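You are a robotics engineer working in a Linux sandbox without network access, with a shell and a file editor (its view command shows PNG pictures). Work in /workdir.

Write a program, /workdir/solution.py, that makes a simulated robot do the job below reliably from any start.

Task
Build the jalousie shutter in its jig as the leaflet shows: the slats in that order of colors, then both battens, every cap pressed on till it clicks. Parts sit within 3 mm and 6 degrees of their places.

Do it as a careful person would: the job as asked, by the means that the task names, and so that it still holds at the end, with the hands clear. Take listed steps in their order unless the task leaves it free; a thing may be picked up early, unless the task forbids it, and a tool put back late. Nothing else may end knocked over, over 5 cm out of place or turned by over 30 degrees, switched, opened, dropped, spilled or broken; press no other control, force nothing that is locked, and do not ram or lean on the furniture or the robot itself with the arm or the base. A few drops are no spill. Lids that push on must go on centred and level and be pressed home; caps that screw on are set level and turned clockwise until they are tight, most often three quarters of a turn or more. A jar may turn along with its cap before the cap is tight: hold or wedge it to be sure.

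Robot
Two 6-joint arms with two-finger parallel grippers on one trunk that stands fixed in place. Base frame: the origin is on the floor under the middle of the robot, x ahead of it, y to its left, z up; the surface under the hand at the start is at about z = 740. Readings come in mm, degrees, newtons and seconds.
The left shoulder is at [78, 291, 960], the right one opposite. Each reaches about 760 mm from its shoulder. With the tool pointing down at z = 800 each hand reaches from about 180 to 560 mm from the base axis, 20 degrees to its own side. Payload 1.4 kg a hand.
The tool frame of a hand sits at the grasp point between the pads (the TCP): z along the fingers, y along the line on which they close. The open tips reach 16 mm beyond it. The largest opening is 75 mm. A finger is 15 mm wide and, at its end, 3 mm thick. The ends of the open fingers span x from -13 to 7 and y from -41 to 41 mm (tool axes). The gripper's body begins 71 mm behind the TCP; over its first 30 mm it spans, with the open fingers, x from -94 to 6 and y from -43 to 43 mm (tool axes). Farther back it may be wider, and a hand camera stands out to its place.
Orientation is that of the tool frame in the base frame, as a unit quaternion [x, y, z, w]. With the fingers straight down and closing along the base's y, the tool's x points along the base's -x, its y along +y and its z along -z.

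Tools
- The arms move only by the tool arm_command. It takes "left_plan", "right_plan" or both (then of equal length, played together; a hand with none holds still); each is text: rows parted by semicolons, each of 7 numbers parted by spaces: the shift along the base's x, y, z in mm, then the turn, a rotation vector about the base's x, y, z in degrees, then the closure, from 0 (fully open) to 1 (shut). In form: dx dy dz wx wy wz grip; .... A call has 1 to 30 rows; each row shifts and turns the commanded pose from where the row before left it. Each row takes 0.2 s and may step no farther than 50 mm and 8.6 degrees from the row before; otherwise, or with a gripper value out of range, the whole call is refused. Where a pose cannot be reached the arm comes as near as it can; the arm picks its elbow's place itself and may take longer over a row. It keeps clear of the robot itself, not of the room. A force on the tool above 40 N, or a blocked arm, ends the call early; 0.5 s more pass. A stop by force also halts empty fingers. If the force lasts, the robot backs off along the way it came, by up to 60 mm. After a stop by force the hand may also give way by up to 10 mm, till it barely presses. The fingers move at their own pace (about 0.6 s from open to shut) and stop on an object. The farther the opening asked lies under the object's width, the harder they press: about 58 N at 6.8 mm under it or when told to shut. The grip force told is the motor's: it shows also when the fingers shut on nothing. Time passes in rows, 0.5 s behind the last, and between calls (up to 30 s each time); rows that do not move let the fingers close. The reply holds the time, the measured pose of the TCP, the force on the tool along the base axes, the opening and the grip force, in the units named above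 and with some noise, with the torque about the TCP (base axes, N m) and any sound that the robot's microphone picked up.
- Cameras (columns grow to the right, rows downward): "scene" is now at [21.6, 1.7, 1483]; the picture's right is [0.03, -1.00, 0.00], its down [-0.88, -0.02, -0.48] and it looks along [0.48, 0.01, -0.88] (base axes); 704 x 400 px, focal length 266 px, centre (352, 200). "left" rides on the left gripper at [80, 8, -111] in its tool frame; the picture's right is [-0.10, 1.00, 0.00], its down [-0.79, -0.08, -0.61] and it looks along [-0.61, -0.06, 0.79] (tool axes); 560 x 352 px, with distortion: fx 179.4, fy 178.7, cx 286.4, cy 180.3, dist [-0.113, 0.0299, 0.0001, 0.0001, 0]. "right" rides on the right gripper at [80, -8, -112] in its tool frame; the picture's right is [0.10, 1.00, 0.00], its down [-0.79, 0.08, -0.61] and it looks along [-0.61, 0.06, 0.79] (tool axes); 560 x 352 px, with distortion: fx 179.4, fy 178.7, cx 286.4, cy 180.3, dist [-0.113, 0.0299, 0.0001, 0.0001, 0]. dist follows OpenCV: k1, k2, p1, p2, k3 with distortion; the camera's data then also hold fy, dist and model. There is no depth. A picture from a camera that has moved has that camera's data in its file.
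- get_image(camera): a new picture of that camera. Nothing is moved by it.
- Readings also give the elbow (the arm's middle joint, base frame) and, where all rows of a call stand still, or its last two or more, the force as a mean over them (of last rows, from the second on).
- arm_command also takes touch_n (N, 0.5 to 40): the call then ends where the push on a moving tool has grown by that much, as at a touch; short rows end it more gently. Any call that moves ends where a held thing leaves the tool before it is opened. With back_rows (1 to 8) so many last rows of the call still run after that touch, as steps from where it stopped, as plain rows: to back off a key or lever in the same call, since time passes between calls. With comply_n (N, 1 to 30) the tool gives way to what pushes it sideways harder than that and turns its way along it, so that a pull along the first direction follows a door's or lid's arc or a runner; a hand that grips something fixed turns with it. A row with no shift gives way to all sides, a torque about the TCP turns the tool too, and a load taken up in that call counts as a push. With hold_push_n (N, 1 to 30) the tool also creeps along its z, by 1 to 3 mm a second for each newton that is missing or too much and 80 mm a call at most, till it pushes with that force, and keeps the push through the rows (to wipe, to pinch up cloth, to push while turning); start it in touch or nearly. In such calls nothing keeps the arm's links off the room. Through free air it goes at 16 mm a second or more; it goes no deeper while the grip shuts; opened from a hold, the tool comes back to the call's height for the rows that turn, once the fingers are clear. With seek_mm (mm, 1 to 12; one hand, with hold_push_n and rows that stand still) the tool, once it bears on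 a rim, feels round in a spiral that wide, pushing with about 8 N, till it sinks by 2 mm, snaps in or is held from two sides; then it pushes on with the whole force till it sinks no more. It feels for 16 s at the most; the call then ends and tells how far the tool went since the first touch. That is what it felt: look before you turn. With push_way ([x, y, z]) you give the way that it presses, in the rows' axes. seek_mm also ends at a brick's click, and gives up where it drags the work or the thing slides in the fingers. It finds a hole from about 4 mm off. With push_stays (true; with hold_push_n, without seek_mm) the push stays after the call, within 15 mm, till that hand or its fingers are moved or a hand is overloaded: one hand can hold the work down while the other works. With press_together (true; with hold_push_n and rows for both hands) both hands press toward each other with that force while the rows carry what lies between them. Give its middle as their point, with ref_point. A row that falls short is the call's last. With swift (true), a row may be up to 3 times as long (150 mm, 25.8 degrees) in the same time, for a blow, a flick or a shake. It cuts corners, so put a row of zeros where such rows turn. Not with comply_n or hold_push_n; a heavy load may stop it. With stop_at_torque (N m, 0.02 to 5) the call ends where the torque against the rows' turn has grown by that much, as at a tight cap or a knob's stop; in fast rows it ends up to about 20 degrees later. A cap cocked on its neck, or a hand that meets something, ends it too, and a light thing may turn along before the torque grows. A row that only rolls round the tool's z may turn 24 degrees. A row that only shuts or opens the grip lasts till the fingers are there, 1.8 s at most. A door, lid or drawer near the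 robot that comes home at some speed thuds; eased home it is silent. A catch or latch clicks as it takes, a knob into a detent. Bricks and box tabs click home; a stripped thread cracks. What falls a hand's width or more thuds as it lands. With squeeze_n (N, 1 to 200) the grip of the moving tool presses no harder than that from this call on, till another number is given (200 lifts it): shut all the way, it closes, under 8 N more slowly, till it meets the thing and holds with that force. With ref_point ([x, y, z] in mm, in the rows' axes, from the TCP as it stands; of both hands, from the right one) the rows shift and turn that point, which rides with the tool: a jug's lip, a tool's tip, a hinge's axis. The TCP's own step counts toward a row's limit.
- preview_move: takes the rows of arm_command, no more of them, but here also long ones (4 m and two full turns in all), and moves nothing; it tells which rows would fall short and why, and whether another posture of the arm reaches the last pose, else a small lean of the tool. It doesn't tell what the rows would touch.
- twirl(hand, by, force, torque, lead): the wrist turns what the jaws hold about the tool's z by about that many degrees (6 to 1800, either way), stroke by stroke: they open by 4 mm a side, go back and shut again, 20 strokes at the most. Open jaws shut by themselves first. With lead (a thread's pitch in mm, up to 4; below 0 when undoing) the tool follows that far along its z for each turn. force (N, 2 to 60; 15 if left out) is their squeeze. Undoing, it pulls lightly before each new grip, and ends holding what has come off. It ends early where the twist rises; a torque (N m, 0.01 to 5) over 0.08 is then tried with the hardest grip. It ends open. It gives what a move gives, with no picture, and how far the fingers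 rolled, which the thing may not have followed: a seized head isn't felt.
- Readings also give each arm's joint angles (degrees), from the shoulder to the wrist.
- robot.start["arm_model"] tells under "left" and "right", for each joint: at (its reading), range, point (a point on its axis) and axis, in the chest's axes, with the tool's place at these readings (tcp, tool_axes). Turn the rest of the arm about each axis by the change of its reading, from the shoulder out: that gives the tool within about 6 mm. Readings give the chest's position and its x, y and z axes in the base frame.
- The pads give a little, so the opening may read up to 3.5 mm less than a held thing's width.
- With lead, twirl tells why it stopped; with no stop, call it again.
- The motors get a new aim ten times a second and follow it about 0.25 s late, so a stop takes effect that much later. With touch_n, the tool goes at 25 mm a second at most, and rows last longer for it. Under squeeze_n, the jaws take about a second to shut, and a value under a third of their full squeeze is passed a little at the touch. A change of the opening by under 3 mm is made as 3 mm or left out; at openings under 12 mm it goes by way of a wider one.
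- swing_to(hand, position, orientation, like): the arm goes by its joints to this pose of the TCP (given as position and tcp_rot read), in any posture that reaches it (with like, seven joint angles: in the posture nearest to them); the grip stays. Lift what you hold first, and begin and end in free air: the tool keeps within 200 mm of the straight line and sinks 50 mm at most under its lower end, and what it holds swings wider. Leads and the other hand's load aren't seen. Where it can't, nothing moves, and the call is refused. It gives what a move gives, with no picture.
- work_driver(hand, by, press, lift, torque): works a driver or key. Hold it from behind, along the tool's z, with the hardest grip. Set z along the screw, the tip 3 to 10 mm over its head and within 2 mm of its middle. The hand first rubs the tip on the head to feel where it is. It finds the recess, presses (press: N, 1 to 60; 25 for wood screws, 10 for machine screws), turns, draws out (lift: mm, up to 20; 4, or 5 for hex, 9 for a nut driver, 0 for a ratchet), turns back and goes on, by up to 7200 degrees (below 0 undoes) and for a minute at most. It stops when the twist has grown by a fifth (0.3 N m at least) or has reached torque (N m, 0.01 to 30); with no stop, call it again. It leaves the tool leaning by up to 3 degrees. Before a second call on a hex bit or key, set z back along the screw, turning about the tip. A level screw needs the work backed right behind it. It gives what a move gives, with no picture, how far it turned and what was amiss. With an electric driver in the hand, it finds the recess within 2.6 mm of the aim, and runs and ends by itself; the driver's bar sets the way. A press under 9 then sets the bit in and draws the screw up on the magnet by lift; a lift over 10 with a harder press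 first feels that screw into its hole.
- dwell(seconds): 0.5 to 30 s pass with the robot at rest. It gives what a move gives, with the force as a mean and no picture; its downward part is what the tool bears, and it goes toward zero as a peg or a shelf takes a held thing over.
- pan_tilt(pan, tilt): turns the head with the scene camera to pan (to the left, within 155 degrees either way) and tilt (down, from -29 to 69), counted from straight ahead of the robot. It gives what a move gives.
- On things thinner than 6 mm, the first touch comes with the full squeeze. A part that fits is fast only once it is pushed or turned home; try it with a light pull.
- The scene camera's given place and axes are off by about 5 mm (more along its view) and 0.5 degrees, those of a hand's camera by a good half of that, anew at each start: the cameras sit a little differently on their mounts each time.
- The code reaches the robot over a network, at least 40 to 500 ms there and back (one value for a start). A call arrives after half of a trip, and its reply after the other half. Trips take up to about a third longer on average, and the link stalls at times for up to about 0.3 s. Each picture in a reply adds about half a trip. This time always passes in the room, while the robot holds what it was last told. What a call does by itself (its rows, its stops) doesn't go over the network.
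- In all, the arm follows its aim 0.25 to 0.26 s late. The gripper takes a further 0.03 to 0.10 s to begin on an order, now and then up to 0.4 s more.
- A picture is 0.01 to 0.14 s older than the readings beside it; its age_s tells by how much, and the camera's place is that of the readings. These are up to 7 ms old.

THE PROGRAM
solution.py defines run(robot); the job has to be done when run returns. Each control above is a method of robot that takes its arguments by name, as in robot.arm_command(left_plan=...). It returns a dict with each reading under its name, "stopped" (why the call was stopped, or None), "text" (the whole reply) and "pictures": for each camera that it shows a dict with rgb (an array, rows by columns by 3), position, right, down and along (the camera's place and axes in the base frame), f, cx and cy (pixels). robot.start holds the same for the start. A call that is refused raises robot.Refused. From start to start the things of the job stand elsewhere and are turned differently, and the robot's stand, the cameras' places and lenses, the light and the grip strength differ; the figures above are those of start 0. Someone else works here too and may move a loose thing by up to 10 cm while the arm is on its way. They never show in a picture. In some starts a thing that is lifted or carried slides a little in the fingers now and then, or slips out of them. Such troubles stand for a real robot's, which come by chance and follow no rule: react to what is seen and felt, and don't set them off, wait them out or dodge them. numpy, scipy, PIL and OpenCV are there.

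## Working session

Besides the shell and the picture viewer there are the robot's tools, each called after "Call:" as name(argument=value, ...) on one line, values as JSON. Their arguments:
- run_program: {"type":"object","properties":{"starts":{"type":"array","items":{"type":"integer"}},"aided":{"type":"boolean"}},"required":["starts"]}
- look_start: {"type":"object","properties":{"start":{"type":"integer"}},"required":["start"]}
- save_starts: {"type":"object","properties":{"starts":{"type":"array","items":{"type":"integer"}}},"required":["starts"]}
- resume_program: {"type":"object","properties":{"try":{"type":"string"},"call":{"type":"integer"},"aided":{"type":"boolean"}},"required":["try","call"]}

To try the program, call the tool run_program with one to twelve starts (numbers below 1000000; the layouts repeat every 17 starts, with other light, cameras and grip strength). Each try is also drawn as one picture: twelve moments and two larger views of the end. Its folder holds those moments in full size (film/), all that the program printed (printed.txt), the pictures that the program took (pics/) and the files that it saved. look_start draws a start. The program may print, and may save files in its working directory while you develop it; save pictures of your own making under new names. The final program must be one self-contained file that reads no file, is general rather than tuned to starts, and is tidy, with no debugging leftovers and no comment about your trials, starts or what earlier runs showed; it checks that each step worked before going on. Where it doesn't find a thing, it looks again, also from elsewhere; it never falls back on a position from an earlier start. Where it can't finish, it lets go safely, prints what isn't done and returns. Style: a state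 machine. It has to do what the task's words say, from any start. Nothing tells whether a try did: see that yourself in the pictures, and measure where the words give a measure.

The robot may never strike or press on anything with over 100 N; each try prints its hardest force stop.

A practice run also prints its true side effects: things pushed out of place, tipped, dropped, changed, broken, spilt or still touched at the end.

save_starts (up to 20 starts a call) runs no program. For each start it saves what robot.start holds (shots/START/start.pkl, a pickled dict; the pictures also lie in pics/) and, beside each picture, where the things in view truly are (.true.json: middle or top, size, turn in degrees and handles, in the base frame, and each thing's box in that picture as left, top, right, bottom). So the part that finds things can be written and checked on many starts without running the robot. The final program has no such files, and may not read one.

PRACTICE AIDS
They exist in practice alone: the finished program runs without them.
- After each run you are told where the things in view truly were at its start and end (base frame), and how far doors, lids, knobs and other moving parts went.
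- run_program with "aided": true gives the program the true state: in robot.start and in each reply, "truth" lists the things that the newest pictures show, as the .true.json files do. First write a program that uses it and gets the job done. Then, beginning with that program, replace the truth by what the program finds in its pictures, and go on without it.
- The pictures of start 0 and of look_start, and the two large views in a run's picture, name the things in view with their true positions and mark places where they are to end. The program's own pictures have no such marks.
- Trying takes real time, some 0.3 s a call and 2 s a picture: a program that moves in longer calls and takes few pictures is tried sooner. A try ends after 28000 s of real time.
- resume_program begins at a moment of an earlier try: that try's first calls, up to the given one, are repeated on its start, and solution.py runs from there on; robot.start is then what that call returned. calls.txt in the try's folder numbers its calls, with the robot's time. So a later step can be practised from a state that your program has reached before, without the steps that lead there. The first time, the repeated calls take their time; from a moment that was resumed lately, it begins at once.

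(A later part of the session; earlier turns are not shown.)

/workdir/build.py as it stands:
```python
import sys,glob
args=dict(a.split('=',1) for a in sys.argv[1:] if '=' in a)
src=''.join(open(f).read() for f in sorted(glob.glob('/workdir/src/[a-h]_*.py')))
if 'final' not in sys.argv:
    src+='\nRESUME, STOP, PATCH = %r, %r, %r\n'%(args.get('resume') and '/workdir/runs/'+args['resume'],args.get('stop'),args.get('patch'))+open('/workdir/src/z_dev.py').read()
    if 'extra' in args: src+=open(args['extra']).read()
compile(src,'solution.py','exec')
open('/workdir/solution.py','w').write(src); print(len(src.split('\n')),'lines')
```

```bash
cd /workdir && cp -r src tmp/src_ctx14 && python3 build.py && cat src/d_*.py | sed -n 1,330p
```

```text
2614 lines


# ---------------------------------------------------------------- finding things

BENCH = np.array([[-380.0, -595.0], [450.0, 595.0]])
STRIPE = 10.7


def find_frame(view):
    frame = Frame(shift(560.0, 50.0, TABLE))
    sweep(view, frame, [], 260, 6.5, np.arange(-30, 31, 5))
    sweep(view, frame, [], 8, 2, np.arange(-4, 5))
    if Fit(frame, [(view, frame)], [], spread(frame, (3, 3, 1e-3, 1e-3, 1e-3, 1))).share < 0.5:
        raise Trouble('the frame is not in sight')
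    return frame


def coverage(view, slat, things):
    """How much of a standing slat's upper part shows its colour."""
    points = carry(slat.pose, grid(np.linspace(-68, 68, 12), (0,), (15, 21)))
    points = points[view.shows(points, things)]
    return np.minimum(sample(view.shade(slat.colour), view.project(points)), 1).mean() if len(points) > 6 else 0.0


class Bench:
    """All that stands on the table."""

    def __init__(self, view):
        self.frame = find_frame(view)
        self.pins, self.jig = [Pin(self.frame.pose @ shift(x, y)) for x, y in PINS], Jig(self.frame.pose)
        self.next_bench = Thing([box((-100, 700), (BENCH[0, Y] - 700, BENCH[0, Y] - 150), (0, 180))], self.frame.pose)
        self.holders, self.loose, self.fitted, self.mirages = [], [], [], []
        self.leaflet = Leaflet(self.frame.pose @ shift(220.0, 0.0, Leaflet.RAISED) @ turn(Y, Leaflet.LEAN))
        self.steady(view)
        sweep(view, self.leaflet, [self.frame], 130, 5, np.arange(-30, 31, 3), 2.0)
        sweep(view, self.leaflet, [self.frame], 8, 2, np.arange(-3, 4), 2.0)
        fit = Fit(self.leaflet, [(view, self.leaflet)], [self.frame], spread(self.leaflet, (5, 5, 2, 0.5, 1, 2)))
        if fit.share < 0.4:
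            raise Trouble('the leaflet is not in sight')

    def fixtures(self):
        return [self.frame, self.jig, self.leaflet, self.next_bench] + self.pins + self.fitted

    def landmarks(self):
        return [self.frame] + self.pins + [part for part in self.fitted if isinstance(part, Batten)]

    def add_fitted(self, part):
        self.fitted.append(part)
        if isinstance(part, Batten):
            self.frame.marks = self.frame.marks[distance(carry(self.frame.pose, self.frame.marks[:, 0]), [part]) > 1.5]

    def things(self, *without):
        return [thing for thing in self.fixtures() + self.holders + self.loose if thing not in without]

    def steady(self, view):
        """Corrects the pose of the head's camera by what it sees of the frame."""
        pairs = [(view, mark) for mark in self.landmarks()]
        best_fit(view, pairs, self.fixtures(), spread(view, (4, 4, 7, 0.4, 0.4, 0.4)), 0.8, 6)

    def take_stock(self, view):
        """Adds the loose parts that a view shows, and keeps the holder's empty pieces while it has not moved."""
        for find in (self.find_slats, self.find_battens, self.find_caps):
            self.loose += [part for part in find(view) if self.is_new(part)]
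        filled = [Holder(part.pose) for part in self.loose if isinstance(part, Slat) and part.stands()]
        if filled and self.in_holder(filled[0]):
            filled += [piece for piece in self.holders if distance(piece.place() - (0, 0, 20), filled) > 0]
        self.holders = filled or self.holders

    def in_holder(self, slat):
        return any(norm(slat.place() - piece.place()) < 12 for piece in self.holders)

    def is_new(self, part):
        return all(other.colour != part.colour or norm(other.place() - part.place()) > 20 for other in self.loose)

    def is_real(self, part):
        """Tells whether a part could lie there, and has not been looked for there in vain."""
        return (all(norm(part.place() - place) > 12 for place in self.mirages)
                and distance(carry(part.pose, part.SOLID.skin(6)), self.fixtures()).min() > -5)

    def blobs(self, view, colour, height, things):
        """Yields the places, at a height over the table, that each patch of a colour covers."""
        _, labels = cv2.connectedComponents((view.shade(colour) > 0.5).astype(np.uint8))
        rows, columns = np.nonzero(labels)
        places = view.on_level(np.c_[columns, rows], TABLE + height)
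        shown = view.shows(places, things) & ~hidden(places, view.pose[:3, 3], self.fitted, 5)
        labels = labels[rows, columns] * shown
        for label in np.unique(labels[labels > 0]):
            middle = carry(inverse(self.frame.pose), places[labels == label]).mean(0)[:2]
            if (BENCH[0] < middle).all() and (middle < BENCH[1]).all():
                yield places[labels == label]

    def long_blobs(self, view, colour, height):
        """Yields a pose, with its x along the patch, for each patch that is as long as a part."""
        for places in self.blobs(view, colour, height, self.fixtures()):
            if len(places) > 25:
                middle = places.mean(0)
                way = np.linalg.svd(places - middle, full_matrices=False)[2][0]
                ends = np.percentile((places - middle) @ way, (1, 99))
                if ends[1] - ends[0] > 90:
                    yield shift(*middle + way * ends.mean()) @ turn(Z, bearing(way))

    def find_battens(self, view):
        found, things = [], self.fixtures()
        for pose in self.long_blobs(view, 'green', BATTEN_HALF[Z]):
            batten = Batten(pose)
            sweep(view, batten, things, 21, 3, np.arange(-6, 7, 2))
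            if sweep(view, batten, things, 4, 1, np.arange(-1.5, 2, 0.5)) > 0.55 and self.is_real(batten):
                found.append(batten)
        return found

    def find_slats(self, view):
        """The slats that stand in their holder, and any that lie flat."""
        candidates, found, things = [], [], self.fixtures()
        for colour in SLAT_COLOURS:
            for pose in self.long_blobs(view, colour, SLAT_STANDS):
                candidates.append(Slat(pose, colour))
            for pose in self.long_blobs(view, colour, SLAT_HALF[Y]):
                candidates.append(Slat(pose @ turn(X, 90.0), colour))
        for slat in candidates:
            sweep(view, slat, things, 40, 4, np.arange(-24, 25, 4))
        scores = np.array([sweep(view, slat, things, 4, 1, np.arange(-3, 4)) for slat in candidates])
        scores += [0.3 * self.in_holder(slat) for slat in candidates]
        for index in np.argsort(-scores)[:(scores > 0.45).sum()]:
            slat = candidates[index]
            behind = view.on_level(view.project(slat.place()[None]), TABLE)
            if self.is_real(slat) and not hidden(behind, view.pose[:3, 3], found, 8)[0]:
                found += [slat] + (self.neighbours(view, slat) if slat.stands() else [])
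        return [slat for index, slat in enumerate(found)
                if all(norm(slat.place() - other.place()) > 25 for other in found[:index])]

    def neighbours(self, view, first):
        """The slats in the other slots of the holder."""
        found, things = [], self.fixtures()
        for slot in range(1 - len(GROOVES), len(GROOVES)):
            pose = first.pose @ shift(y=slot * HOLDER_PITCH)
            slat = max((Slat(pose, colour) for colour in SLAT_COLOURS), key=lambda slat: coverage(view, slat, things))
            if slot and coverage(view, slat, things) > 0.6:
                found.append(slat)
        return found

    def find_propped(self, view, colour):
        """Yields the parts of a colour that lie on or against other things, each as low as it can and still be seen."""
        things, eye = self.things(), view.pose[:3, 3]
        known = [part for part in self.loose if part.colour == colour]
        heights = TABLE + BATTEN_HALF[Z] + grid(*[np.arange(17) * FRAME_TOP / 8] * 2)
        for level in self.long_blobs(view, colour, FRAME_TOP + 2):
            part = Batten(level) if colour == 'green' else Slat(level @ turn(X, 90.0), colour)
            ends = carry(level, grid((-1, 1), (0,), (0,)) * part.SOLID.extent)
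            ends = eye + (ends - eye) * ((heights - eye[Z]) / (ends[:, Z] - eye[Z]))[..., None]
            way, skin = unit(ends[:, 1] - ends[:, 0]), part.SOLID.skin(6)
            poses = (shift(*ends.mean(1).T) @ turn(Z, bearing(way)) @ turn(Y, -np.degrees(np.arcsin(way[:, Z])))
                     @ inverse(level) @ part.pose)
            poses = [pose for pose in poses[distance(carry(poses, skin), things).min(-1) > -2.5]
                     if view.shows(carry(pose, skin * (1, 0.5, 0.5)), things).mean() > 0.75]
            if poses and not hidden(view.on_level(view.project(part.place()[None]), TABLE), eye, known, 8)[0]:
                part.pose = min(poses, key=lambda pose: pose[Z, 3])
                yield part

    def find_caps(self, view):
        """The caps on the table, the clearest first."""
        found, things = [], self.things()
        for places in self.blobs(view, 'brass', CAP_HEIGHT / 2, things):
            if len(places) >= 3 and np.ptp(places, axis=0).max() < 45:
                cap = Cap(shift(*places.mean(0)))
                score = sweep(view, cap, things, 6, 1.5, width=1.5)
                if score > 0.55 and distance(cap.place(), things) > CAP_RADIUS - 2 and self.is_real(cap):
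                    found.append((score, cap))
        return [cap for _, cap in sorted(found, key=lambda candidate: -candidate[0])]

    def read_order(self, view):
        """How much the leaflet's view from above speaks for each colour in each groove, counted from the right."""
        spots = carry(self.leaflet.pose, grid((0,), np.arange(-208.0, -98.0), np.arange(54.0, 72.0, 2)))
        if not view.shows(spots, [self.frame]).all():
            return np.zeros((len(GROOVES), len(SLAT_COLOURS)))
        profile = sample(view.rgb, view.project(spots).reshape(110, -1, 2)).mean(1)
        first = np.convolve(profile.min(1), np.ones(round(len(GROOVES) * STRIPE)), 'valid').argmin()
        red, green, blue = profile[np.round(first + STRIPE * (np.arange(len(GROOVES)) + 0.5)).astype(int)].T
        return np.c_[red - 1.3 * green + 0.3 * blue, 0.7 * (green - blue), 1.2 * (blue - red) + 15]
```

Call:
run_program(starts=[281,278], aided=true)

```text
start 281: the program ran to its end; ended at 1701 s after 642 calls; force stops 0; side effects: none; picture: runs/044_start281/film.png
truly, at the start (base frame, mm): blue slat middle [461.0, 226.0, 771.0], turned -109.0 degrees; yellow slat middle [513.0, 377.0, 771.0], turned -109.0 degrees; red slat middle [474.0, 264.0, 771.0], turned -109.0 degrees; yellow slat middle [448.0, 188.0, 771.0], turned -109.0 degrees; blue slat middle [500.0, 339.0, 771.0], turned -109.0 degrees; red slat middle [487.0, 301.0, 771.0], turned -109.0 degrees; green batten middle [454.0, -53.0, 744.0], turned -92.0 degrees; green batten middle [697.0, -294.0, 744.0], turned 6.0 degrees; brass dome cap middle [573.0, -478.0, 747.0], turned -127.0 degrees; brass dome cap middle [492.0, -270.0, 747.0], turned -147.0 degrees; brass dome cap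 middle [626.0, -210.0, 747.0], turned -63.0 degrees; brass dome cap middle [756.0, -379.0, 747.0], turned 20.0 degrees; slat holder middle [481.0, 283.0, 751.0], turned -109.0 degrees
truly, at the end (base frame, mm): blue slat middle [645.0, 71.0, 765.0], turned -90.0 degrees; yellow slat middle [645.0, -37.0, 765.0], turned 90.0 degrees; red slat middle [645.0, -1.0, 765.0], turned -90.0 degrees; yellow slat middle [647.0, 35.0, 765.0], turned -90.0 degrees; blue slat middle [646.0, -73.0, 765.0], turned -90.0 degrees; red slat middle [646.0, -109.0, 765.0], turned -90.0 degrees; green batten middle [728.0, -20.0, 792.0], turned -90.0 degrees; green batten middle [563.0, -19.0, 792.0], turned 90.0 degrees; brass dome cap middle [563.0, -129.0, 803.0], turned -66.0 degrees; brass dome cap middle [728.0, 90.0, 803.0], turned -51.0 degrees; brass dome cap middle [728.0, -130.0, 803.0], turned -88.0 degrees; brass dome cap middle [563.0, 91.0, 803.0], turned 91.0 degrees; slat holder middle [480.0, 282.0, 751.0], turned -109.0 degrees
present: the part is not seen in the hand
align: the part is not seen in the hand
pick: the part is not where it was seen
the shutter is built
real 2137 s, robot 1701 s, calls 642

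start 278: the program ran to its end; ended at 2188 s after 794 calls; force stops 0; side effects: none; picture: runs/044_start278/film.png
truly, at the start (base frame, mm): blue slat middle [503.0, 232.0, 771.0], turned -79.0 degrees; yellow slat middle [473.0, 389.0, 771.0], turned -79.0 degrees; red slat middle [495.0, 271.0, 771.0], turned -79.0 degrees; yellow slat middle [510.0, 192.0, 771.0], turned -79.0 degrees; blue slat middle [480.0, 349.0, 771.0], turned -79.0 degrees; red slat middle [488.0, 310.0, 771.0], turned -79.0 degrees; green batten middle [609.0, -253.0, 744.0], turned 0.0 degrees; green batten middle [536.0, -314.0, 744.0], turned -1.0 degrees; brass dome cap middle [418.0, -388.0, 747.0], turned 72.0 degrees; brass dome cap middle [401.0, -100.0, 747.0], turned 85.0 degrees; brass dome cap middle [720.0, -121.0, 747.0], turned -16.0 degrees; brass dome cap middle [522.0, -388.0, 747.0], turned 58.0 degrees; shutter frame middle [545.0, -20.0, 773.0], turned -90.0 degrees; slat holder middle [492.0, 290.0, 751.0], turned -79.0 degrees
truly, at the end (base frame, mm): blue slat middle [545.0, 72.0, 765.0], turned -90.0 degrees; yellow slat middle [545.0, 36.0, 765.0], turned -90.0 degrees; red slat middle [546.0, 0.0, 765.0], turned -90.0 degrees; yellow slat middle [546.0, -36.0, 765.0], turned -90.0 degrees; blue slat middle [546.0, -72.0, 765.0], turned -90.0 degrees; red slat middle [546.0, -108.0, 765.0], turned 90.0 degrees; green batten middle [463.0, -18.0, 792.0], turned 90.0 degrees; green batten middle [628.0, -19.0, 792.0], turned 90.0 degrees; brass dome cap middle [463.0, -129.0, 803.0], turned 65.0 degrees; brass dome cap middle [628.0, 91.0, 803.0], turned 132.0 degrees; brass dome cap middle [767.0, -100.0, 747.0], turned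 -23.0 degrees; brass dome cap middle [628.0, -129.0, 803.0], turned 128.0 degrees; slat holder middle [492.0, 290.0, 751.0], turned -79.0 degrees
pick: stopped in row 9 (left hand): the held thing left the tool; the commanded pose is now the measured one
pick: the grip missed the part and shut to 0 mm
pick: the hand does not get down to the cap
choose: no grip brings a part to cap 4
search: a brass part is not in sight
choose: no grip brings a part to cap 4
search: a brass part is not in sight
not done: cap 4
real 2324 s, robot 2188 s, calls 794
```

```bash
cd /workdir; grep -n "STATE\|PRINT\|chose\|stock" runs/044_start278/dev.txt | awk '/cap|PRINT|chose|stock/' | tail -75 | cut -c1-210
```

```text
1171:[494 1334s/1592s] STATE choose cap 3 right
1172:[494 1334s/1593s]    chose right [ 423. -393.  747.] pad [0. 0. 2.] z [ 0.34  0.   -0.94] cost [1.97]
1173:[494 1334s/1593s] STATE examine cap 3 right
1185:[498 1352s/1613s]    chose right [ 425. -392.  747.] pad [0. 0. 2.] z [ 0.34  0.   -0.94] cost [1.97]
1186:[498 1352s/1613s] STATE pick cap 3 right
1203:[506 1373s/1631s] STATE carry cap 3 right
1204:[506 1373s/1631s] STATE present cap 3 right
1216:[510 1386s/1657s] STATE align cap 3 right
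1230:[515 1401s/1674s] STATE press cap 3 right
1235:[517 1406s/1686s] STATE snap cap 3 right
1241:[521 1412s/1697s] STATE survey cap 3 right
1246:[524 1424s/1707s]    stock br[220, -82, 7]
1247:[524 1424s/1707s] STATE choose cap 4 right
1248:[524 1424s/1707s] PRINT choose: no grip brings a part to cap 4
1249:[524 1424s/1707s] STATE search cap 4 right
1293:[555 1520s/1790s] PRINT search: a brass part is not in sight
1294:[555 1520s/1790s]    stock br[220, -82, 7]
1295:[555 1520s/1790s] STATE recover cap 4 right
1296:[555 1520s/1790s] STATE survey cap 4 right
1300:[557 1521s/1793s]    stock br[221, -81, 7] br[230, -83, 7]
1301:[557 1521s/1793s] STATE choose cap 4 right
1302:[557 1521s/1793s] PRINT choose: no grip brings a part to cap 4
1303:[557 1521s/1793s] STATE search cap 4 right
1348:[592 1633s/1881s] PRINT search: a brass part is not in sight
1349:[592 1633s/1881s]    stock br[221, -81, 7] br[230, -83, 7]
1350:[592 1633s/1881s] STATE recover cap 4 right
1351:[592 1633s/1881s] STATE survey cap 4 right
1355:[594 1634s/1884s]    stock br[221, -81, 7] br[230, -82, 7]
1356:[594 1634s/1884s] STATE choose cap 4 right
1357:[594 1634s/1884s] PRINT choose: no grip brings a part to cap 4
1358:[594 1634s/1884s] STATE search cap 4 right
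1401:[625 1719s/1950s] PRINT search: a brass part is not in sight
1402:[625 1719s/1950s]    stock br[221, -81, 7] br[230, -82, 7]
1403:[625 1719s/1950s] STATE recover cap 4 right
1404:[625 1719s/1950s] STATE survey cap 4 right
1408:[627 1720s/1952s]    stock br[221, -82, 7]
1409:[627 1720s/1952s] STATE choose cap 4 right
1410:[627 1720s/1953s] PRINT choose: no grip brings a part to cap 4
1411:[627 1720s/1953s] STATE search cap 4 right
1454:[658 1817s/2028s] PRINT search: a brass part is not in sight
1455:[658 1817s/2028s]    stock br[221, -82, 7]
1456:[658 1817s/2028s] STATE recover cap 4 right
1457:[658 1817s/2028s] STATE survey cap 4 right
1461:[660 1819s/2030s]    stock br[220, -81, 7]
1462:[660 1819s/2030s] STATE choose cap 4 right
1463:[660 1819s/2031s] PRINT choose: no grip brings a part to cap 4
1464:[660 1819s/2031s] STATE search cap 4 right
1507:[691 1908s/2100s] PRINT search: a brass part is not in sight
1508:[691 1908s/2100s]    stock br[220, -81, 7] re[-260, 613, 31]
1509:[691 1908s/2100s] STATE recover cap 4 right
1510:[691 1908s/2100s] STATE survey cap 4 right
1514:[693 1909s/2103s]    stock br[220, -82, 7]
1515:[693 1909s/2103s] STATE choose cap 4 right
1516:[693 1909s/2103s] PRINT choose: no grip brings a part to cap 4
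1517:[693 1909s/2103s] STATE search cap 4 right
1562:[726 2001s/2172s] PRINT search: a brass part is not in sight
1563:[726 2001s/2172s]    stock br[220, -82, 7]
1564:[726 2001s/2172s] STATE recover cap 4 right
1565:[726 2001s/2172s] STATE survey cap 4 right
1569:[728 2002s/2175s]    stock br[220, -82, 7]
1570:[728 2002s/2175s] STATE choose cap 4 right
1571:[728 2002s/2175s] PRINT choose: no grip brings a part to cap 4
1572:[728 2002s/2175s] STATE search cap 4 right
1617:[761 2098s/2250s] PRINT search: a brass part is not in sight
1618:[761 2098s/2250s]    stock br[220, -82, 7]
1619:[761 2098s/2250s] STATE recover cap 4 right
1620:[761 2098s/2250s] STATE survey cap 4 right
1624:[763 2100s/2253s]    stock br[221, -81, 7]
1625:[763 2100s/2253s] STATE choose cap 4 right
1626:[763 2100s/2253s] PRINT choose: no grip brings a part to cap 4
1627:[763 2100s/2253s] STATE search cap 4 right
1671:[794 2188s/2324s] PRINT search: a brass part is not in sight
1672:[794 2188s/2324s]    stock br[221, -81, 7]
1673:[794 2188s/2324s] STATE give_up cap 4 right
1674:[794 2188s/2324s] PRINT not done: cap 4
```

```bash
cd /workdir && grep -n "PRINT\|chose\|stock\|STATE \(pick\|rake\|examine\|set_down\)" runs/044_start278/dev.txt | awk -F: '$1>540 && $1<1172' | cut -c1-200
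```

```text
545:[236 654s/745s]    stock bl[-42, 253, 31] ye[-4, 56, 31] gr[62, -235, 4] gr[-10, -296, 4] br[172, -102, 7] br[-23, -371, 7] br[-145, -82, 7] br[-128, -371, 7]
547:[236 654s/746s]    chose left [507. 231. 771.] pad [-36.   0.  14.] z [ 0.71  0.   -0.71] cost [4.5]
548:[236 654s/746s] STATE pick slat 6 left
565:[244 673s/759s] PRINT pick: stopped in row 9 (left hand): the held thing left the tool; the commanded pose is now the measured one
575:[249 682s/766s]    stock bl[-51, 251, 31] ye[-11, 55, 31] gr[62, -235, 4] gr[-10, -296, 4] br[172, -102, 7] br[-23, -371, 7] br[-145, -82, 7] br[-128, -371, 7]
577:[249 682s/766s]    chose left [498. 229. 771.] pad [-24.   0.  14.] z [ 0.71  0.   -0.71] cost [4.64]
578:[249 682s/766s] STATE pick slat 6 left
667:[284 771s/896s]    stock gr[61, -235, 4] gr[-10, -297, 4] br[172, -102, 7] br[-24, -371, 7] br[-145, -81, 7] br[-128, -371, 7]
669:[284 771s/896s]    chose right [ 722. -123.  747.] pad [0. 0. 5.] z [ 0.78  0.   -0.63] cost [3.56]
670:[284 771s/896s] STATE examine the table right
682:[288 790s/917s]    chose right [ 725. -123.  747.] pad [0. 0. 5.] z [ 0.78  0.   -0.63] cost [3.56]
683:[288 790s/917s] STATE pick the table right
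701:[299 815s/935s] PRINT pick: the grip missed the part and shut to 0 mm
709:[302 824s/943s]    stock gr[61, -234, 4] gr[-10, -297, 4] br[220, -82, 7] br[-24, -371, 7] br[-145, -81, 7] br[-128, -371, 7]
711:[302 824s/947s]    chose right [ 541. -318.  744.] pad [-60.   0.   1.] z [ 0.28  0.   -0.96] cost [10.14]
712:[302 824s/947s] STATE pick the far batten right
828:[353 969s/1118s]    stock gr[61, -235, 4] br[220, -81, 7] br[-24, -371, 7] br[-145, -81, 7] br[-129, -370, 7]
830:[353 969s/1120s]    chose right [ 612. -257.  744.] pad [0. 0. 2.] z [ 0.53  0.   -0.85] cost [2.25]
831:[353 969s/1120s] STATE pick the near batten right
919:[390 1064s/1244s]    stock br[220, -81, 7] br[-24, -371, 7] br[-145, -81, 7] br[-129, -371, 7]
921:[390 1064s/1245s]    chose right [ 527. -392.  747.] pad [0. 0. 3.] z [ 0.57  0.   -0.82] cost [2.6]
922:[390 1064s/1245s] STATE examine cap 1 right
934:[394 1080s/1264s]    chose right [ 529. -391.  747.] pad [0. 0. 3.] z [ 0.57  0.   -0.82] cost [2.6]
935:[394 1080s/1264s] STATE pick cap 1 right
1043:[441 1188s/1422s]    stock br[220, -81, 7] br[-145, -81, 7] br[-129, -371, 7]
1045:[441 1188s/1423s]    chose left [ 405. -104.  747.] pad [0. 0. 3.] z [ 0.64  0.   -0.77] cost [2.82]
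1046:[441 1188s/1423s] STATE examine cap 2 left
1059:[446 1209s/1445s]    chose left [ 406. -105.  747.] pad [0. 0. 3.] z [ 0.64  0.   -0.77] cost [2.82]
1060:[446 1209s/1445s] STATE pick cap 2 left
1129:[477 1284s/1547s]    stock br[220, -81, 7] br[-129, -371, 7]
1131:[477 1284s/1547s]    chose right [ 423. -393.  747.] pad [0. 0. 2.] z [ 0.34  0.   -0.94] cost [1.92]
1132:[477 1284s/1547s] STATE examine cap 3 right
1144:[481 1302s/1567s]    chose right [ 425. -391.  746.] pad [0. 0. 0.] z [0.61 0.   0.79] cost [40.59]
1145:[481 1302s/1567s] STATE pick the table right
1162:[491 1326s/1585s] PRINT pick: the hand does not get down to the cap
1170:[494 1334s/1592s]    stock br[220, -81, 7] br[-129, -371, 7]
```

```bash
cd /workdir && sed -n '667,712p;1129,1172p' runs/044_start278/dev.txt | cut -c1-260; cat src/c_*.py | sed -n '/^class Arm/,$p'
```

```text
[284 771s/896s]    stock gr[61, -235, 4] gr[-10, -297, 4] br[172, -102, 7] br[-24, -371, 7] br[-145, -81, 7] br[-128, -371, 7]
[284 771s/896s] STATE choose the far batten left
[284 771s/896s]    chose right [ 722. -123.  747.] pad [0. 0. 5.] z [ 0.78  0.   -0.63] cost [3.56]
[284 771s/896s] STATE examine the table right
[285 781s/905s]       call arm_command right 26  F [-11.1, -2.1, 1.6] w 75.0  
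[286 781s/906s]       picture right
[286 781s/907s]     f173 Frame n=139 share=0.88 merit=0.69 [(71, 71), (30, 32), (27, 27), (12, 28)] moved [ 0.03 -0.09  0.13  0.02  0.01 -0.05] sd [0.27 0.29 0.24 0.06 0.08 0.06]
[287 790s/915s]       call arm_command right 25  F [-8.7, -2.4, 0.7] w 75.0  
[288 790s/916s]       picture right
[288 790s/916s]     f174 Frame n=60 share=0.98 merit=0.97 [(29, 29), (31, 32)] moved [-0.61 -0.06 -0.13 -0.06  0.14  0.08] sd [0.35 0.48 0.54 0.11 0.07 0.11]
[288 790s/916s]     f175 Cap n=26 share=1.00 merit=1.00 [(26, 26)] moved [ 2.38  0.14  0.18 -0.   -0.    0.01] sd [1.06 0.68 0.95 0.3  0.3  1.2 ]
[288 790s/916s]     locate True [ 174.2 -101.9    7.2] truth err [-0.8 -0.9  0.2]
[288 790s/917s]     f176 attitude [0. 0. 1.] [[720.0, -121.0, 747.0]]
[288 790s/917s]     f177 Cap n=26 share=1.00 merit=1.00 [(26, 26)] moved [ 0.03 -0.07 -0.01 -0.   -0.    0.  ] sd [0.88 0.6  0.85 0.3  0.3  0.6 ]
[288 790s/917s]     locate True [ 174.4 -102.     7.1] truth err [-0.6 -1.   0.1]
[288 790s/917s]    chose right [ 725. -123.  747.] pad [0. 0. 5.] z [ 0.78  0.   -0.63] cost [3.56]
[288 790s/917s] STATE pick the table right
[289 797s/921s]       call arm_command right 20  F [-10.3, -1.4, 3.1] w 75.0  
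[290 797s/922s]       picture right
[290 797s/922s]     f178 Frame n=75 share=0.94 merit=0.87 [(20, 21), (32, 32), (25, 27)] moved [-0.62 -0.48 -0.01  0.05  0.16 -0.02] sd [0.23 0.29 0.26 0.08 0.09 0.05]
[290 797s/923s]     f179 Batten n=16 share=0.67 merit=0.47 [(16, 24)] moved [ 0.08  2.16 -0.06 -0.01  0.01  0.71] sd [1.89 1.12 0.77 0.3  0.27 0.5 ]
[290 797s/923s]     locate True [  61.2 -232.9    4.4] truth err [-2.8  0.1  0.4]
[291 800s/925s]       call arm_command right 7  F [-6.6, -1.1, 3.5] w 30.1  
[292 802s/926s]       call arm_command right 7  F [-0.2, 0.1, 2.0] w 30.1  
[293 804s/927s]       call arm_command right 8  F [-10.6, -1.1, 4.3] w 30.1  
[293 804s/927s]     settled right [ 2.59 -0.27  2.21  0.38 -0.45  0.33] q [ 12.  80.  34.  17.  79. -10.]
[294 804s/928s]       picture right
[294 804s/928s]     f180 Frame n=52 share=0.96 merit=0.91 [(27, 27), (25, 27)] moved [-0.07  0.63  0.11  0.03 -0.01  0.06] sd [0.33 0.41 0.24 0.07 0.12 0.06]
[295 807s/930s]       call arm_command right 8  F [-16.2, -3.4, 4.1] w 30.1  
[296 810s/931s]       call arm_command right 7  F [1.6, 0.5, 2.1] w 30.1  
[297 812s/933s]       call arm_command right 7  F [-12.6, -2.4, 3.4] w 30.1  
[297 812s/933s]     settled right [ 0.1  -0.53  0.68  0.08 -0.1  -0.02] q [ 12.  81.  35.  14.  79. -10.]
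[298 813s/934s]       call arm_command right 4  F [-8.7, -2.2, 2.6] w 0.0  
[299 815s/935s]       call arm_command right 4  F [-5.5, -1.1, 2.5] w 30.0  
[299 815s/935s] PRINT pick: the grip missed the part and shut to 0 mm
[299 815s/935s] STATE recover the table right
[300 818s/937s]       call arm_command right 9  F [7.6, 1.7, -4.0] w 30.0  
[300 818s/937s]     line end right [-1.99 -1.51 -6.3  -0.55  0.89 -0.07]
[300 818s/937s] STATE survey the table right
[301 824s/941s]       call arm_command right 28  F [4.0, -3.8, 2.0] w 30.0  
[302 824s/942s]       picture scene
[302 824s/942s]     f181 Frame n=235 share=0.99 merit=0.97 [(235, 238)] moved [-2.94 -1.38  0.12 -0.05 -0.16  0.13] sd [2.09 2.97 2.14 0.18 0.18 0.12]
[302 824s/943s]    stock gr[61, -234, 4] gr[-10, -297, 4] br[220, -82, 7] br[-24, -371, 7] br[-145, -81, 7] br[-128, -371, 7]
[302 824s/943s] STATE choose the far batten right
[302 824s/947s]    chose right [ 541. -318.  744.] pad [-60.   0.   1.] z [ 0.28  0.   -0.96] cost [10.14]
[302 824s/947s] STATE pick the far batten right
[477 1284s/1547s]    stock br[220, -81, 7] br[-129, -371, 7]
[477 1284s/1547s] STATE choose cap 3 left
[477 1284s/1547s]    chose right [ 423. -393.  747.] pad [0. 0. 2.] z [ 0.34  0.   -0.94] cost [1.92]
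[477 1284s/1547s] STATE examine cap 3 right
[478 1293s/1555s]       call arm_command right 18  F [-2.9, 0.4, 2.7] w 74.6  
[479 1293s/1556s]       picture right
[479 1293s/1556s]     f292 Frame n=176 share=0.73 merit=0.51 [(65, 65), (11, 17), (41, 46), (58, 113)] moved [ 0.08  0.19  0.02  0.   -0.01  0.08] sd [0.37 0.46 0.43 0.05 0.08 0.07]
[480 1302s/1564s]       call arm_command right 24  F [2.4, 0.1, -1.7] w 74.6  
[481 1302s/1565s]       picture right
[481 1302s/1566s]     f293 Frame n=106 share=0.80 merit=0.64 [(20, 20), (16, 17), (35, 51), (36, 45)] moved [ 0.54  0.07  0.12  0.12 -0.18 -0.04] sd [0.31 0.25 0.21 0.08 0.05 0.06]
[481 1302s/1566s]     f294 Cap n=26 share=1.00 merit=1.00 [(26, 26)] moved [ 2.49  0.88  0.08 -0.   -0.    0.  ] sd [1.21 2.06 0.75 0.3  0.3  1.2 ]
[481 1302s/1566s]     locate True [-126.2 -369.8    7.1] truth err [ 0.8 -1.8  0.1]
[481 1302s/1567s]     f295 attitude [ 0.  0. -1.] [[418.0, -388.0, 747.0]]
[481 1302s/1567s]     f296 Cap n=25 share=0.96 merit=0.91 [(23, 26)] moved [ 0.45  0.61 -0.58  0.   -0.    0.  ] sd [0.82 1.26 0.62 0.3  0.3  0.6 ]
[481 1302s/1567s]     locate True [-126.8 -368.7    5.5] truth err [ 0.2 -0.7 -1.5]
[481 1302s/1567s]    chose right [ 425. -391.  746.] pad [0. 0. 0.] z [0.61 0.   0.79] cost [40.59]
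[481 1302s/1567s] STATE pick the table right
[482 1310s/1573s]       call arm_command right 27  F [-3.7, 4.8, 2.9] w 74.6  
[483 1310s/1574s]       picture right
[483 1310s/1574s]     f297 Cap n=30 share=1.00 merit=1.00 [(25, 30)] moved [ 0.52 -1.09 -0.12 -0.01 -0.   -0.06] sd [0.54 0.49 1.   0.3  0.3  1.19]
[483 1310s/1574s]     locate True [-126.3 -369.8    5.4] truth err [ 0.7 -1.8 -1.6]
[484 1313s/1575s]       call arm_command right 7  F [-2.7, 1.2, 2.5] w 30.1  
[485 1315s/1577s]       call arm_command right 8  F [-1.1, 2.2, 3.3] w 30.1  
[485 1315s/1577s]     settled right [ 1.97  0.29 -0.9  -1.6  -0.02 -0.1 ] q [-36.  47. 105.  36.  53.  75.]
[486 1315s/1577s]       picture right
[486 1315s/1578s]     f298 Cap n=31 share=0.97 merit=0.95 [(31, 32)] moved [-0.58 -0.26 -0.04  0.01 -0.    0.02] sd [0.42 0.41 0.99 0.3  0.3  0.6 ]
[486 1315s/1578s]     locate True [-126.9 -370.     5.4] truth err [ 0.1 -2.  -1.6]
[487 1318s/1579s]       call arm_command right 8  F [-4.1, 4.6, 8.3] w 29.9  
[488 1320s/1581s]       call arm_command right 7  F [-6.5, 5.3, 14.6] w 29.6  
[489 1322s/1582s]       call arm_command right 7  F [-5.4, 4.3, 16.8] w 29.6  
[490 1324s/1584s]       call arm_command right 7  F [-8.5, 5.7, 17.7] w 29.5  
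[491 1326s/1585s]       call arm_command right 7  F [-8.7, 6.2, 20.2] w 29.5  
[491 1326s/1585s]     settled right [-1.21  2.67  3.37  1.1   0.1  -0.04] q [-37.  51. 104.  36.  51.  74.]
[491 1326s/1585s] PRINT pick: the hand does not get down to the cap
[491 1326s/1585s] STATE recover the table right
[492 1329s/1587s]       call arm_command right 9  F [-0.9, -0.9, -4.1] w 30.1  
[492 1329s/1587s]     line end right [ 0.37  3.56  2.61  0.82 -0.25 -0.4 ]
[492 1329s/1587s] STATE survey the table right
[493 1334s/1590s]       call arm_command right 21  F [1.5, 1.0, -4.2] w 30.1  
[494 1334s/1591s]       picture scene
[494 1334s/1591s]     f299 Frame n=354 share=0.97 merit=0.95 [(134, 136), (107, 112), (113, 116)] moved [-2.21 -2.46  0.96  0.06 -0.1   0.09] sd [1.66 2.88 1.99 0.16 0.15 0.12]
[494 1334s/1592s]    stock br[220, -81, 7] br[-129, -371, 7]
[494 1334s/1592s] STATE choose cap 3 right
[494 1334s/1593s]    chose right [ 423. -393.  747.] pad [0. 0. 2.] z [ 0.34  0.   -0.94] cost [1.97]
class Arm:
    """Leads the links along paths, making up for the joints' friction, play and softness."""
    STIFFNESS = np.radians([400.0, 400.0, 400.0, 18.0, 18.0, 18.0])

    def __init__(self, link, name):
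        self.link, self.name, self.side = link, name, 1 if name == 'right' else -1
        self.calibration, self.lens = Calibration(self.side), Lens(link.readings['pictures'][name])
        self.friction, self.bias, self.sense = np.array([0.12, 0.42, 0.35, 0.8, 0.55, 0.52]), np.zeros(6), np.ones(6)
        self.opening, self.part, self.grip, self.width, self.unseen = FULL_OPENING, None, None, 0.0, 0
        self.order = self.joints = self.aim = self.turning_point = self.haven = self.adrift = None
        self.restart()

    def reading(self, name):
        return np.array(self.link.readings[f'{self.name}_{name}'])

    def read_pose(self):
        pose = shift(*self.reading('position'))
        pose[:3, :3] = Rotation.from_quat(self.reading('tcp_rot')).as_matrix()
        return pose

    def restart(self):
        """Goes on from the measured pose, where the robot's own aim is not known."""
        self.order, self.adrift = self.read_pose(), True
        self.joints = solve_joints(self.side, self.order)[0]
        self.aim = self.turning_point = self.angles()
        self.carry_part()

    def take_aim(self):
        """Tells the robot its aim outright; later rows then count from a known pose."""
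        place, quaternion = self.order[:3, 3].tolist(), Rotation.from_matrix(self.order[:3, :3]).as_quat().tolist()
        self.adrift = False
        if self.link.call('swing_to', hand=self.name, position=place, orientation=quaternion)['stopped']:
            self.restart()

    def angles(self):
        return self.joints + self.calibration.error(self.joints, self.sense)

    def tool(self):
        return self.calibration.frames(self.angles())[6]

    def lag(self, way):
        """How far the tool has stayed behind its aim."""
        return (self.calibration.frames(self.aim)[6] - self.tool())[:3, 3] @ way

    def holds(self):
        return self.part is not None and self.reading('grip_width') > self.width - 5

    def learn(self, fit):
        """Corrects the calibration by a fit of the camera's pose."""
        before = self.angles()
        self.calibration.learn(self.joints, self.sense, fit)
        change = self.angles() - before
        self.aim, self.turning_point = self.aim + change, self.turning_point + change
        self.carry_part()

    def hand(self, tool, opening):
        fingers = [Thing(FINGERS[side], tool @ shift(y=side * opening / 2)) for side in (1, -1)]
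        return fingers + [Thing(PALM, tool), Thing(CAMERA[self.side], tool)]

    def body(self, angles=None, opening=None):
        """The arm as things: two fingers, the palm, the camera, the links, and the room that the wrist claims."""
        frames = self.calibration.frames(self.angles() if angles is None else angles)
        return (self.hand(frames[6], self.reading('grip_width') if opening is None else opening)
                + [Thing([solid], frames[joint]) for joint, solid in (LINKS | {3: ROUND_WRIST}).items()])

    def skin(self, tools, openings):
        """Points on the hand at each of these poses and openings, and the distance that each has to keep."""
        jaw = FINGER_SKIN[:, :3] + np.multiply.outer(openings, (0, 0.5, 0))[..., None, :]
        palm = PALM_SKIN[self.side]
        points = [carry(tools, jaw), carry(tools, jaw * (1, -1, 1)), carry(tools, palm[:, :3])]
        return np.concatenate(points, -2), np.r_[FINGER_SKIN[:, 3], FINGER_SKIN[:, 3], palm[:, 3]]

    def send(self, orders):
        """Plays poses in the robot's own reckoning, which counts in tenths."""
        rows = []
        for order in orders:
            length, angle = gap(self.order, order)
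            for pieces in range(int(max(length / 48, angle / 8.3)) + 1, 0, -1):
                step = (difference(self.order, order) / pieces).round(1)
                rows.append(' '.join(f'{value:.1f}' for value in step) + f' {1 - self.opening / FULL_OPENING:.2f}')
                self.order = moved(self.order, step)
        for first in range(0, len(rows), 30):
            reply = self.link.call('arm_command', **{f'{self.name}_plan': ';'.join(rows[first:first + 30])})
            if reply['stopped'] or 'out of reach' in reply['text']:
                self.restart()
                raise Trouble(reply['stopped'] or f'the {self.name} arm has fallen short')
        self.joints = solve_joints(self.side, self.read_pose())[0]
        self.carry_part()
        if self.part and not self.holds():
            raise Trouble('the part has left the fingers')

    def carry_part(self):
        if self.part:
            self.part.pose = self.tool() @ inverse(self.grip)

    def follow(self, path, rest=2, push=(0.0, 0.0, 0.0)):
        """Leads the links through a path of angles, a row for each, bearing down with `push` newtons."""
        orders = []
        for angles in path:
            ahead = (angles - self.turning_point) * self.sense
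            self.sense = np.where(ahead < -0.08, -self.sense, self.sense)
            self.turning_point = np.where((ahead > 0) | (ahead < -0.08), angles, self.turning_point)
            self.calibration.travel(np.abs(angles - self.aim))
            self.aim, joints = angles, angles - self.calibration.error(angles, self.sense)
            load = jacobian(self.side, angles)[:3].T @ push / np.radians(1000) / self.STIFFNESS
            order = joints + self.friction * self.sense + self.bias + load
            order[2] = max(order[2], STRAIGHTEST_ELBOW)
            orders.append(chain(self.side, order)[6])
        self.send(orders + orders[-1:] * rest)

    def steps(self, start, goal, pace):
        """Angles that lead straight to the goal, at about `pace` mm a row."""
        tools = self.calibration.frames(np.linspace(start, goal, 6))[:, 6]
        shifts, turns = gap(tools[:-1], tools[1:])
        count = int(max(shifts.max(), turns.max() * 5.5) * 5 / pace) + 1
        return list(np.linspace(start, goal, count + 1)[1:])

    def sweep_through(self, waypoints):
        """Moves briskly through waypoints in free air and eases into the last, its haven for close work."""
        if self.adrift:
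            self.take_aim()
        path, self.haven = [self.aim], None
        for waypoint in waypoints:
            path += self.steps(path[-1], waypoint, 36)
        self.follow(path[1:-1] + [path[-1] + (path[-2] - path[-1]) * share for share in (0.4, 0.15, 0.05, 0)], rest=3)
        self.haven = self.calibration.frames(self.aim)[6]

    def line(self, pose, pace):
        """Moves the tool on a straight line, at `pace` mm a row."""
        start = self.calibration.frames(self.aim)[6]
        step = difference(start, pose)
        count = int(max(norm(step[:3]), norm(step[3:]) * 3) / pace) + 1
        angles, slack = self.calibration.solve(np.array([moved(start, step * (k + 1) / count) for k in range(count)]))
        if slack.min() < -1:
            raise Trouble(f'the {self.name} arm cannot follow a line')
        self.follow(angles)

    def settle(self, pose, way, tolerance=1.2):
        """Comes slowly to a pose along a way, so that every joint's friction and play are taken up."""
        for attempt in range(5):
            (back, goal), slack = self.calibration.solve(np.array([shift(*-6 * way) @ pose, pose]))
            if slack.min() < -1:
                raise Trouble(f'the {self.name} arm cannot reach its pose')
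            lead = np.where(np.abs(goal - back) > 0.1, goal - back, 0.1 * self.sense)
            back = goal - np.sign(lead) * np.maximum(np.abs(lead), 0.35)
            self.follow(self.steps(self.aim, back, 8) + list(np.linspace(back, goal, 5)), rest=1)
            lag = np.clip(self.aim - self.angles(), -1.5, 1.5) * (0.7 if attempt == 0 else 0.45)
            self.bias, self.friction = self.bias + 0.85 * lag, np.clip(self.friction + 0.15 * lag * self.sense, 0.03, 2)
            miss = difference(pose, self.tool())
            if max(norm(np.cross(miss[:3], way)), abs(miss[:3] @ way) / 2, norm(miss[3:]) * 1.3) < tolerance:
                return
        if norm(miss[:3]) > tolerance + 5:
            self.bias = np.zeros(6)
            self.restart()
            raise Trouble(f'the {self.name} arm does not come to its pose')

    def set_jaws(self, opening):
        self.opening = float(np.clip(opening, 0, FULL_OPENING))
        self.send([self.order] * 4)
        return float(self.reading('grip_width'))

    def snap(self):
        """Takes a picture; its camera's data tell where the motors have come to rest."""
        picture = self.link.picture(self.name)
        self.joints = solve_joints(self.side, camera_pose(picture) @ inverse(MOUNTS[self.side]))[0]
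        return picture['rgb']
```

```bash
cd /workdir && python3 pm.py 044_start278 286 302 3 0.9; grep -n "CAP_\|MOUTH" src/a_*.py src/b_*.py src/c_*.py | head -30; sed -n '/^class Cap/,/^class /p' src/b_*.py src/a_*.py; grep -n "FINGERS\b" -A6 src/c_kin.py | head -60; grep -l "grip missed" runs/0[34]*/printed.txt; grep -n "chose.*747\.\]\|PRINT" runs/044_start281/dev.txt | cut -c1-160
```

```text
src/a_geo.py:193:CAP_RADIUS, CAP_HEIGHT = 8.0, 14.0
src/a_geo.py:194:MOUTH = np.array([[0.0, 0.0, -CAP_HEIGHT / 2]])
src/a_geo.py:275:    SOLID = lathe([(CAP_RADIUS, -7), (CAP_RADIUS, 3.6), (6.6, 5.2), (3.5, 6.5), (0.5, 7)])
src/b_see.py:242:    rings = carry(cap.pose @ turn(Z, np.arange(0.0, 360.0, 20.0)), MOUTH + grid((1.0, 5.8), (0,), (0,)))
src/b_see.py:252:    height = np.where(tilt == 90, CAP_RADIUS, CAP_HEIGHT / 2)
class Cap(Thing):
    """Its z runs from its mouth to its dome."""
    SOLID = lathe([(CAP_RADIUS, -7), (CAP_RADIUS, 3.6), (6.6, 5.2), (3.5, 6.5), (0.5, 7)])
    spacing = 2.0

    def __init__(self, pose):
        super().__init__([self.SOLID], pose, 'brass')

    def stands(self):
        return self.pose[Z, Z] > 0.9

    def edges(self, eye):
        """From nearby the dome's outline is lost in its glints."""
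        rows = super().edges(eye)
        return rows[(rows[:, 0, Z] < 3.5) | (norm(eye) > 400)]


class Leaflet(Thing):
91:FINGERS = {side: finger(side) for side in (1, -1)}
92-PALM = [box((-94, 6), (-45, 45), (-101, -63)), lathe([(33, -101), (33, -195)], x=-44.0, facets=8)]
93-CAMERA = {side: camera_body(side) for side in (1, -1)}
94-LINKS = {1: box((-40, 40), (-40, 40), (-30, UPPER_ARM + 30)), 2: box((-60, 35), (-38, 38), (-30, FOREARM + 25)),
95-         3: box((-30, WRIST_LINK + 30), (-38, 38), (-35, 60))}
96-ROUND_WRIST = box((-55, WRIST_LINK + 55), (-63, 63), (-60, 85))
97:FINGER_SKIN = skin(FINGERS[1], (7, 16, 35), (0.0, 1.5, 5.0))
98:SHANK_SKIN = FINGERS[1][1].skin(6)
99-PALM_SKIN = {side: skin(PALM + CAMERA[side], (35, 40, 14, 20), (6.0, 10.0, 1.5, 3.0)) for side in (1, -1)}
100-LINK_SKIN = {joint: solid.skin(55 if joint == 1 else 32) for joint, solid in LINKS.items()}
101-
102-
103-class Jaws(Thing):
104-    """The outline of the wide open gripper, as the camera on it sees it."""
--
285:        fingers = [Thing(FINGERS[side], tool @ shift(y=side * opening / 2)) for side in (1, -1)]
286-        return fingers + [Thing(PALM, tool), Thing(CAMERA[self.side], tool)]
287-
288-    def body(self, angles=None, opening=None):
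289-        """The arm as things: two fingers, the palm, the camera, the links, and the room that the wrist claims."""
290-        frames = self.calibration.frames(self.angles() if angles is None else angles)
291-        return (self.hand(frames[6], self.reading('grip_width') if opening is None else opening)
runs/033_start218/printed.txt
runs/043_start281/printed.txt
runs/044_start278/printed.txt
81:[43 109s/90s] PRINT the leaflet shows, from the right: red, blue, yellow, red, yellow, blue
974:[431 1154s/1444s]    chose right [ 628. -215.  747.] pad [0. 0. 3.] z [ 0.79  0.   -0.61] cost [4.09]
988:[435 1172s/1466s]    chose right [ 628. -213.  747.] pad [0. 0. 3.] z [ 0.79  0.   -0.61] cost [4.09]
1057:[465 1245s/1569s]    chose right [ 493. -274.  747.] pad [0. 0. 2.] z [ 0.34  0.   -0.94] cost [11.32]
1070:[469 1263s/1590s]    chose right [ 494. -273.  747.] pad [0. 0. 2.] z [ 0.34  0.   -0.94] cost [11.32]
1106:[485 1302s/1626s]    chose left [ 450. -111.  747.] pad [0. 0. 3.] z [ 0.81  0.   -0.59] cost [6.97]
1120:[490 1323s/1648s]    chose left [ 452. -111.  747.] pad [0. 0. 3.] z [ 0.81  0.   -0.59] cost [6.97]
1156:[506 1361s/1691s] PRINT present: the part is not seen in the hand
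1188:[519 1399s/1744s] PRINT align: the part is not seen in the hand
1240:[543 1463s/1836s]    chose right [ 571. -482.  747.] pad [0. 0. 2.] z [ 0.42  0.   -0.91] cost [1.95]
1253:[547 1479s/1854s]    chose right [ 574. -481.  747.] pad [0. 0. 2.] z [ 0.42  0.   -0.91] cost [1.95]
1260:[549 1485s/1860s] PRINT pick: the part is not where it was seen
1268:[551 1490s/1865s]    chose right [ 663. -451.  747.] pad [0. 0. 3.] z [ 0.64  0.   -0.77] cost [2.59]
1281:[555 1505s/1881s]    chose right [ 666. -450.  747.] pad [0. 0. 3.] z [ 0.64  0.   -0.77] cost [2.59]
1358:[587 1575s/1973s]    chose right [ 754. -382.  747.] pad [0. 0. 3.] z [ 0.79  0.   -0.61] cost [4.17]
1371:[591 1591s/1989s]    chose right [ 759. -383.  747.] pad [0. 0. 3.] z [ 0.79  0.   -0.61] cost [4.17]
1477:[642 1701s/2137s] PRINT the shutter is built
```

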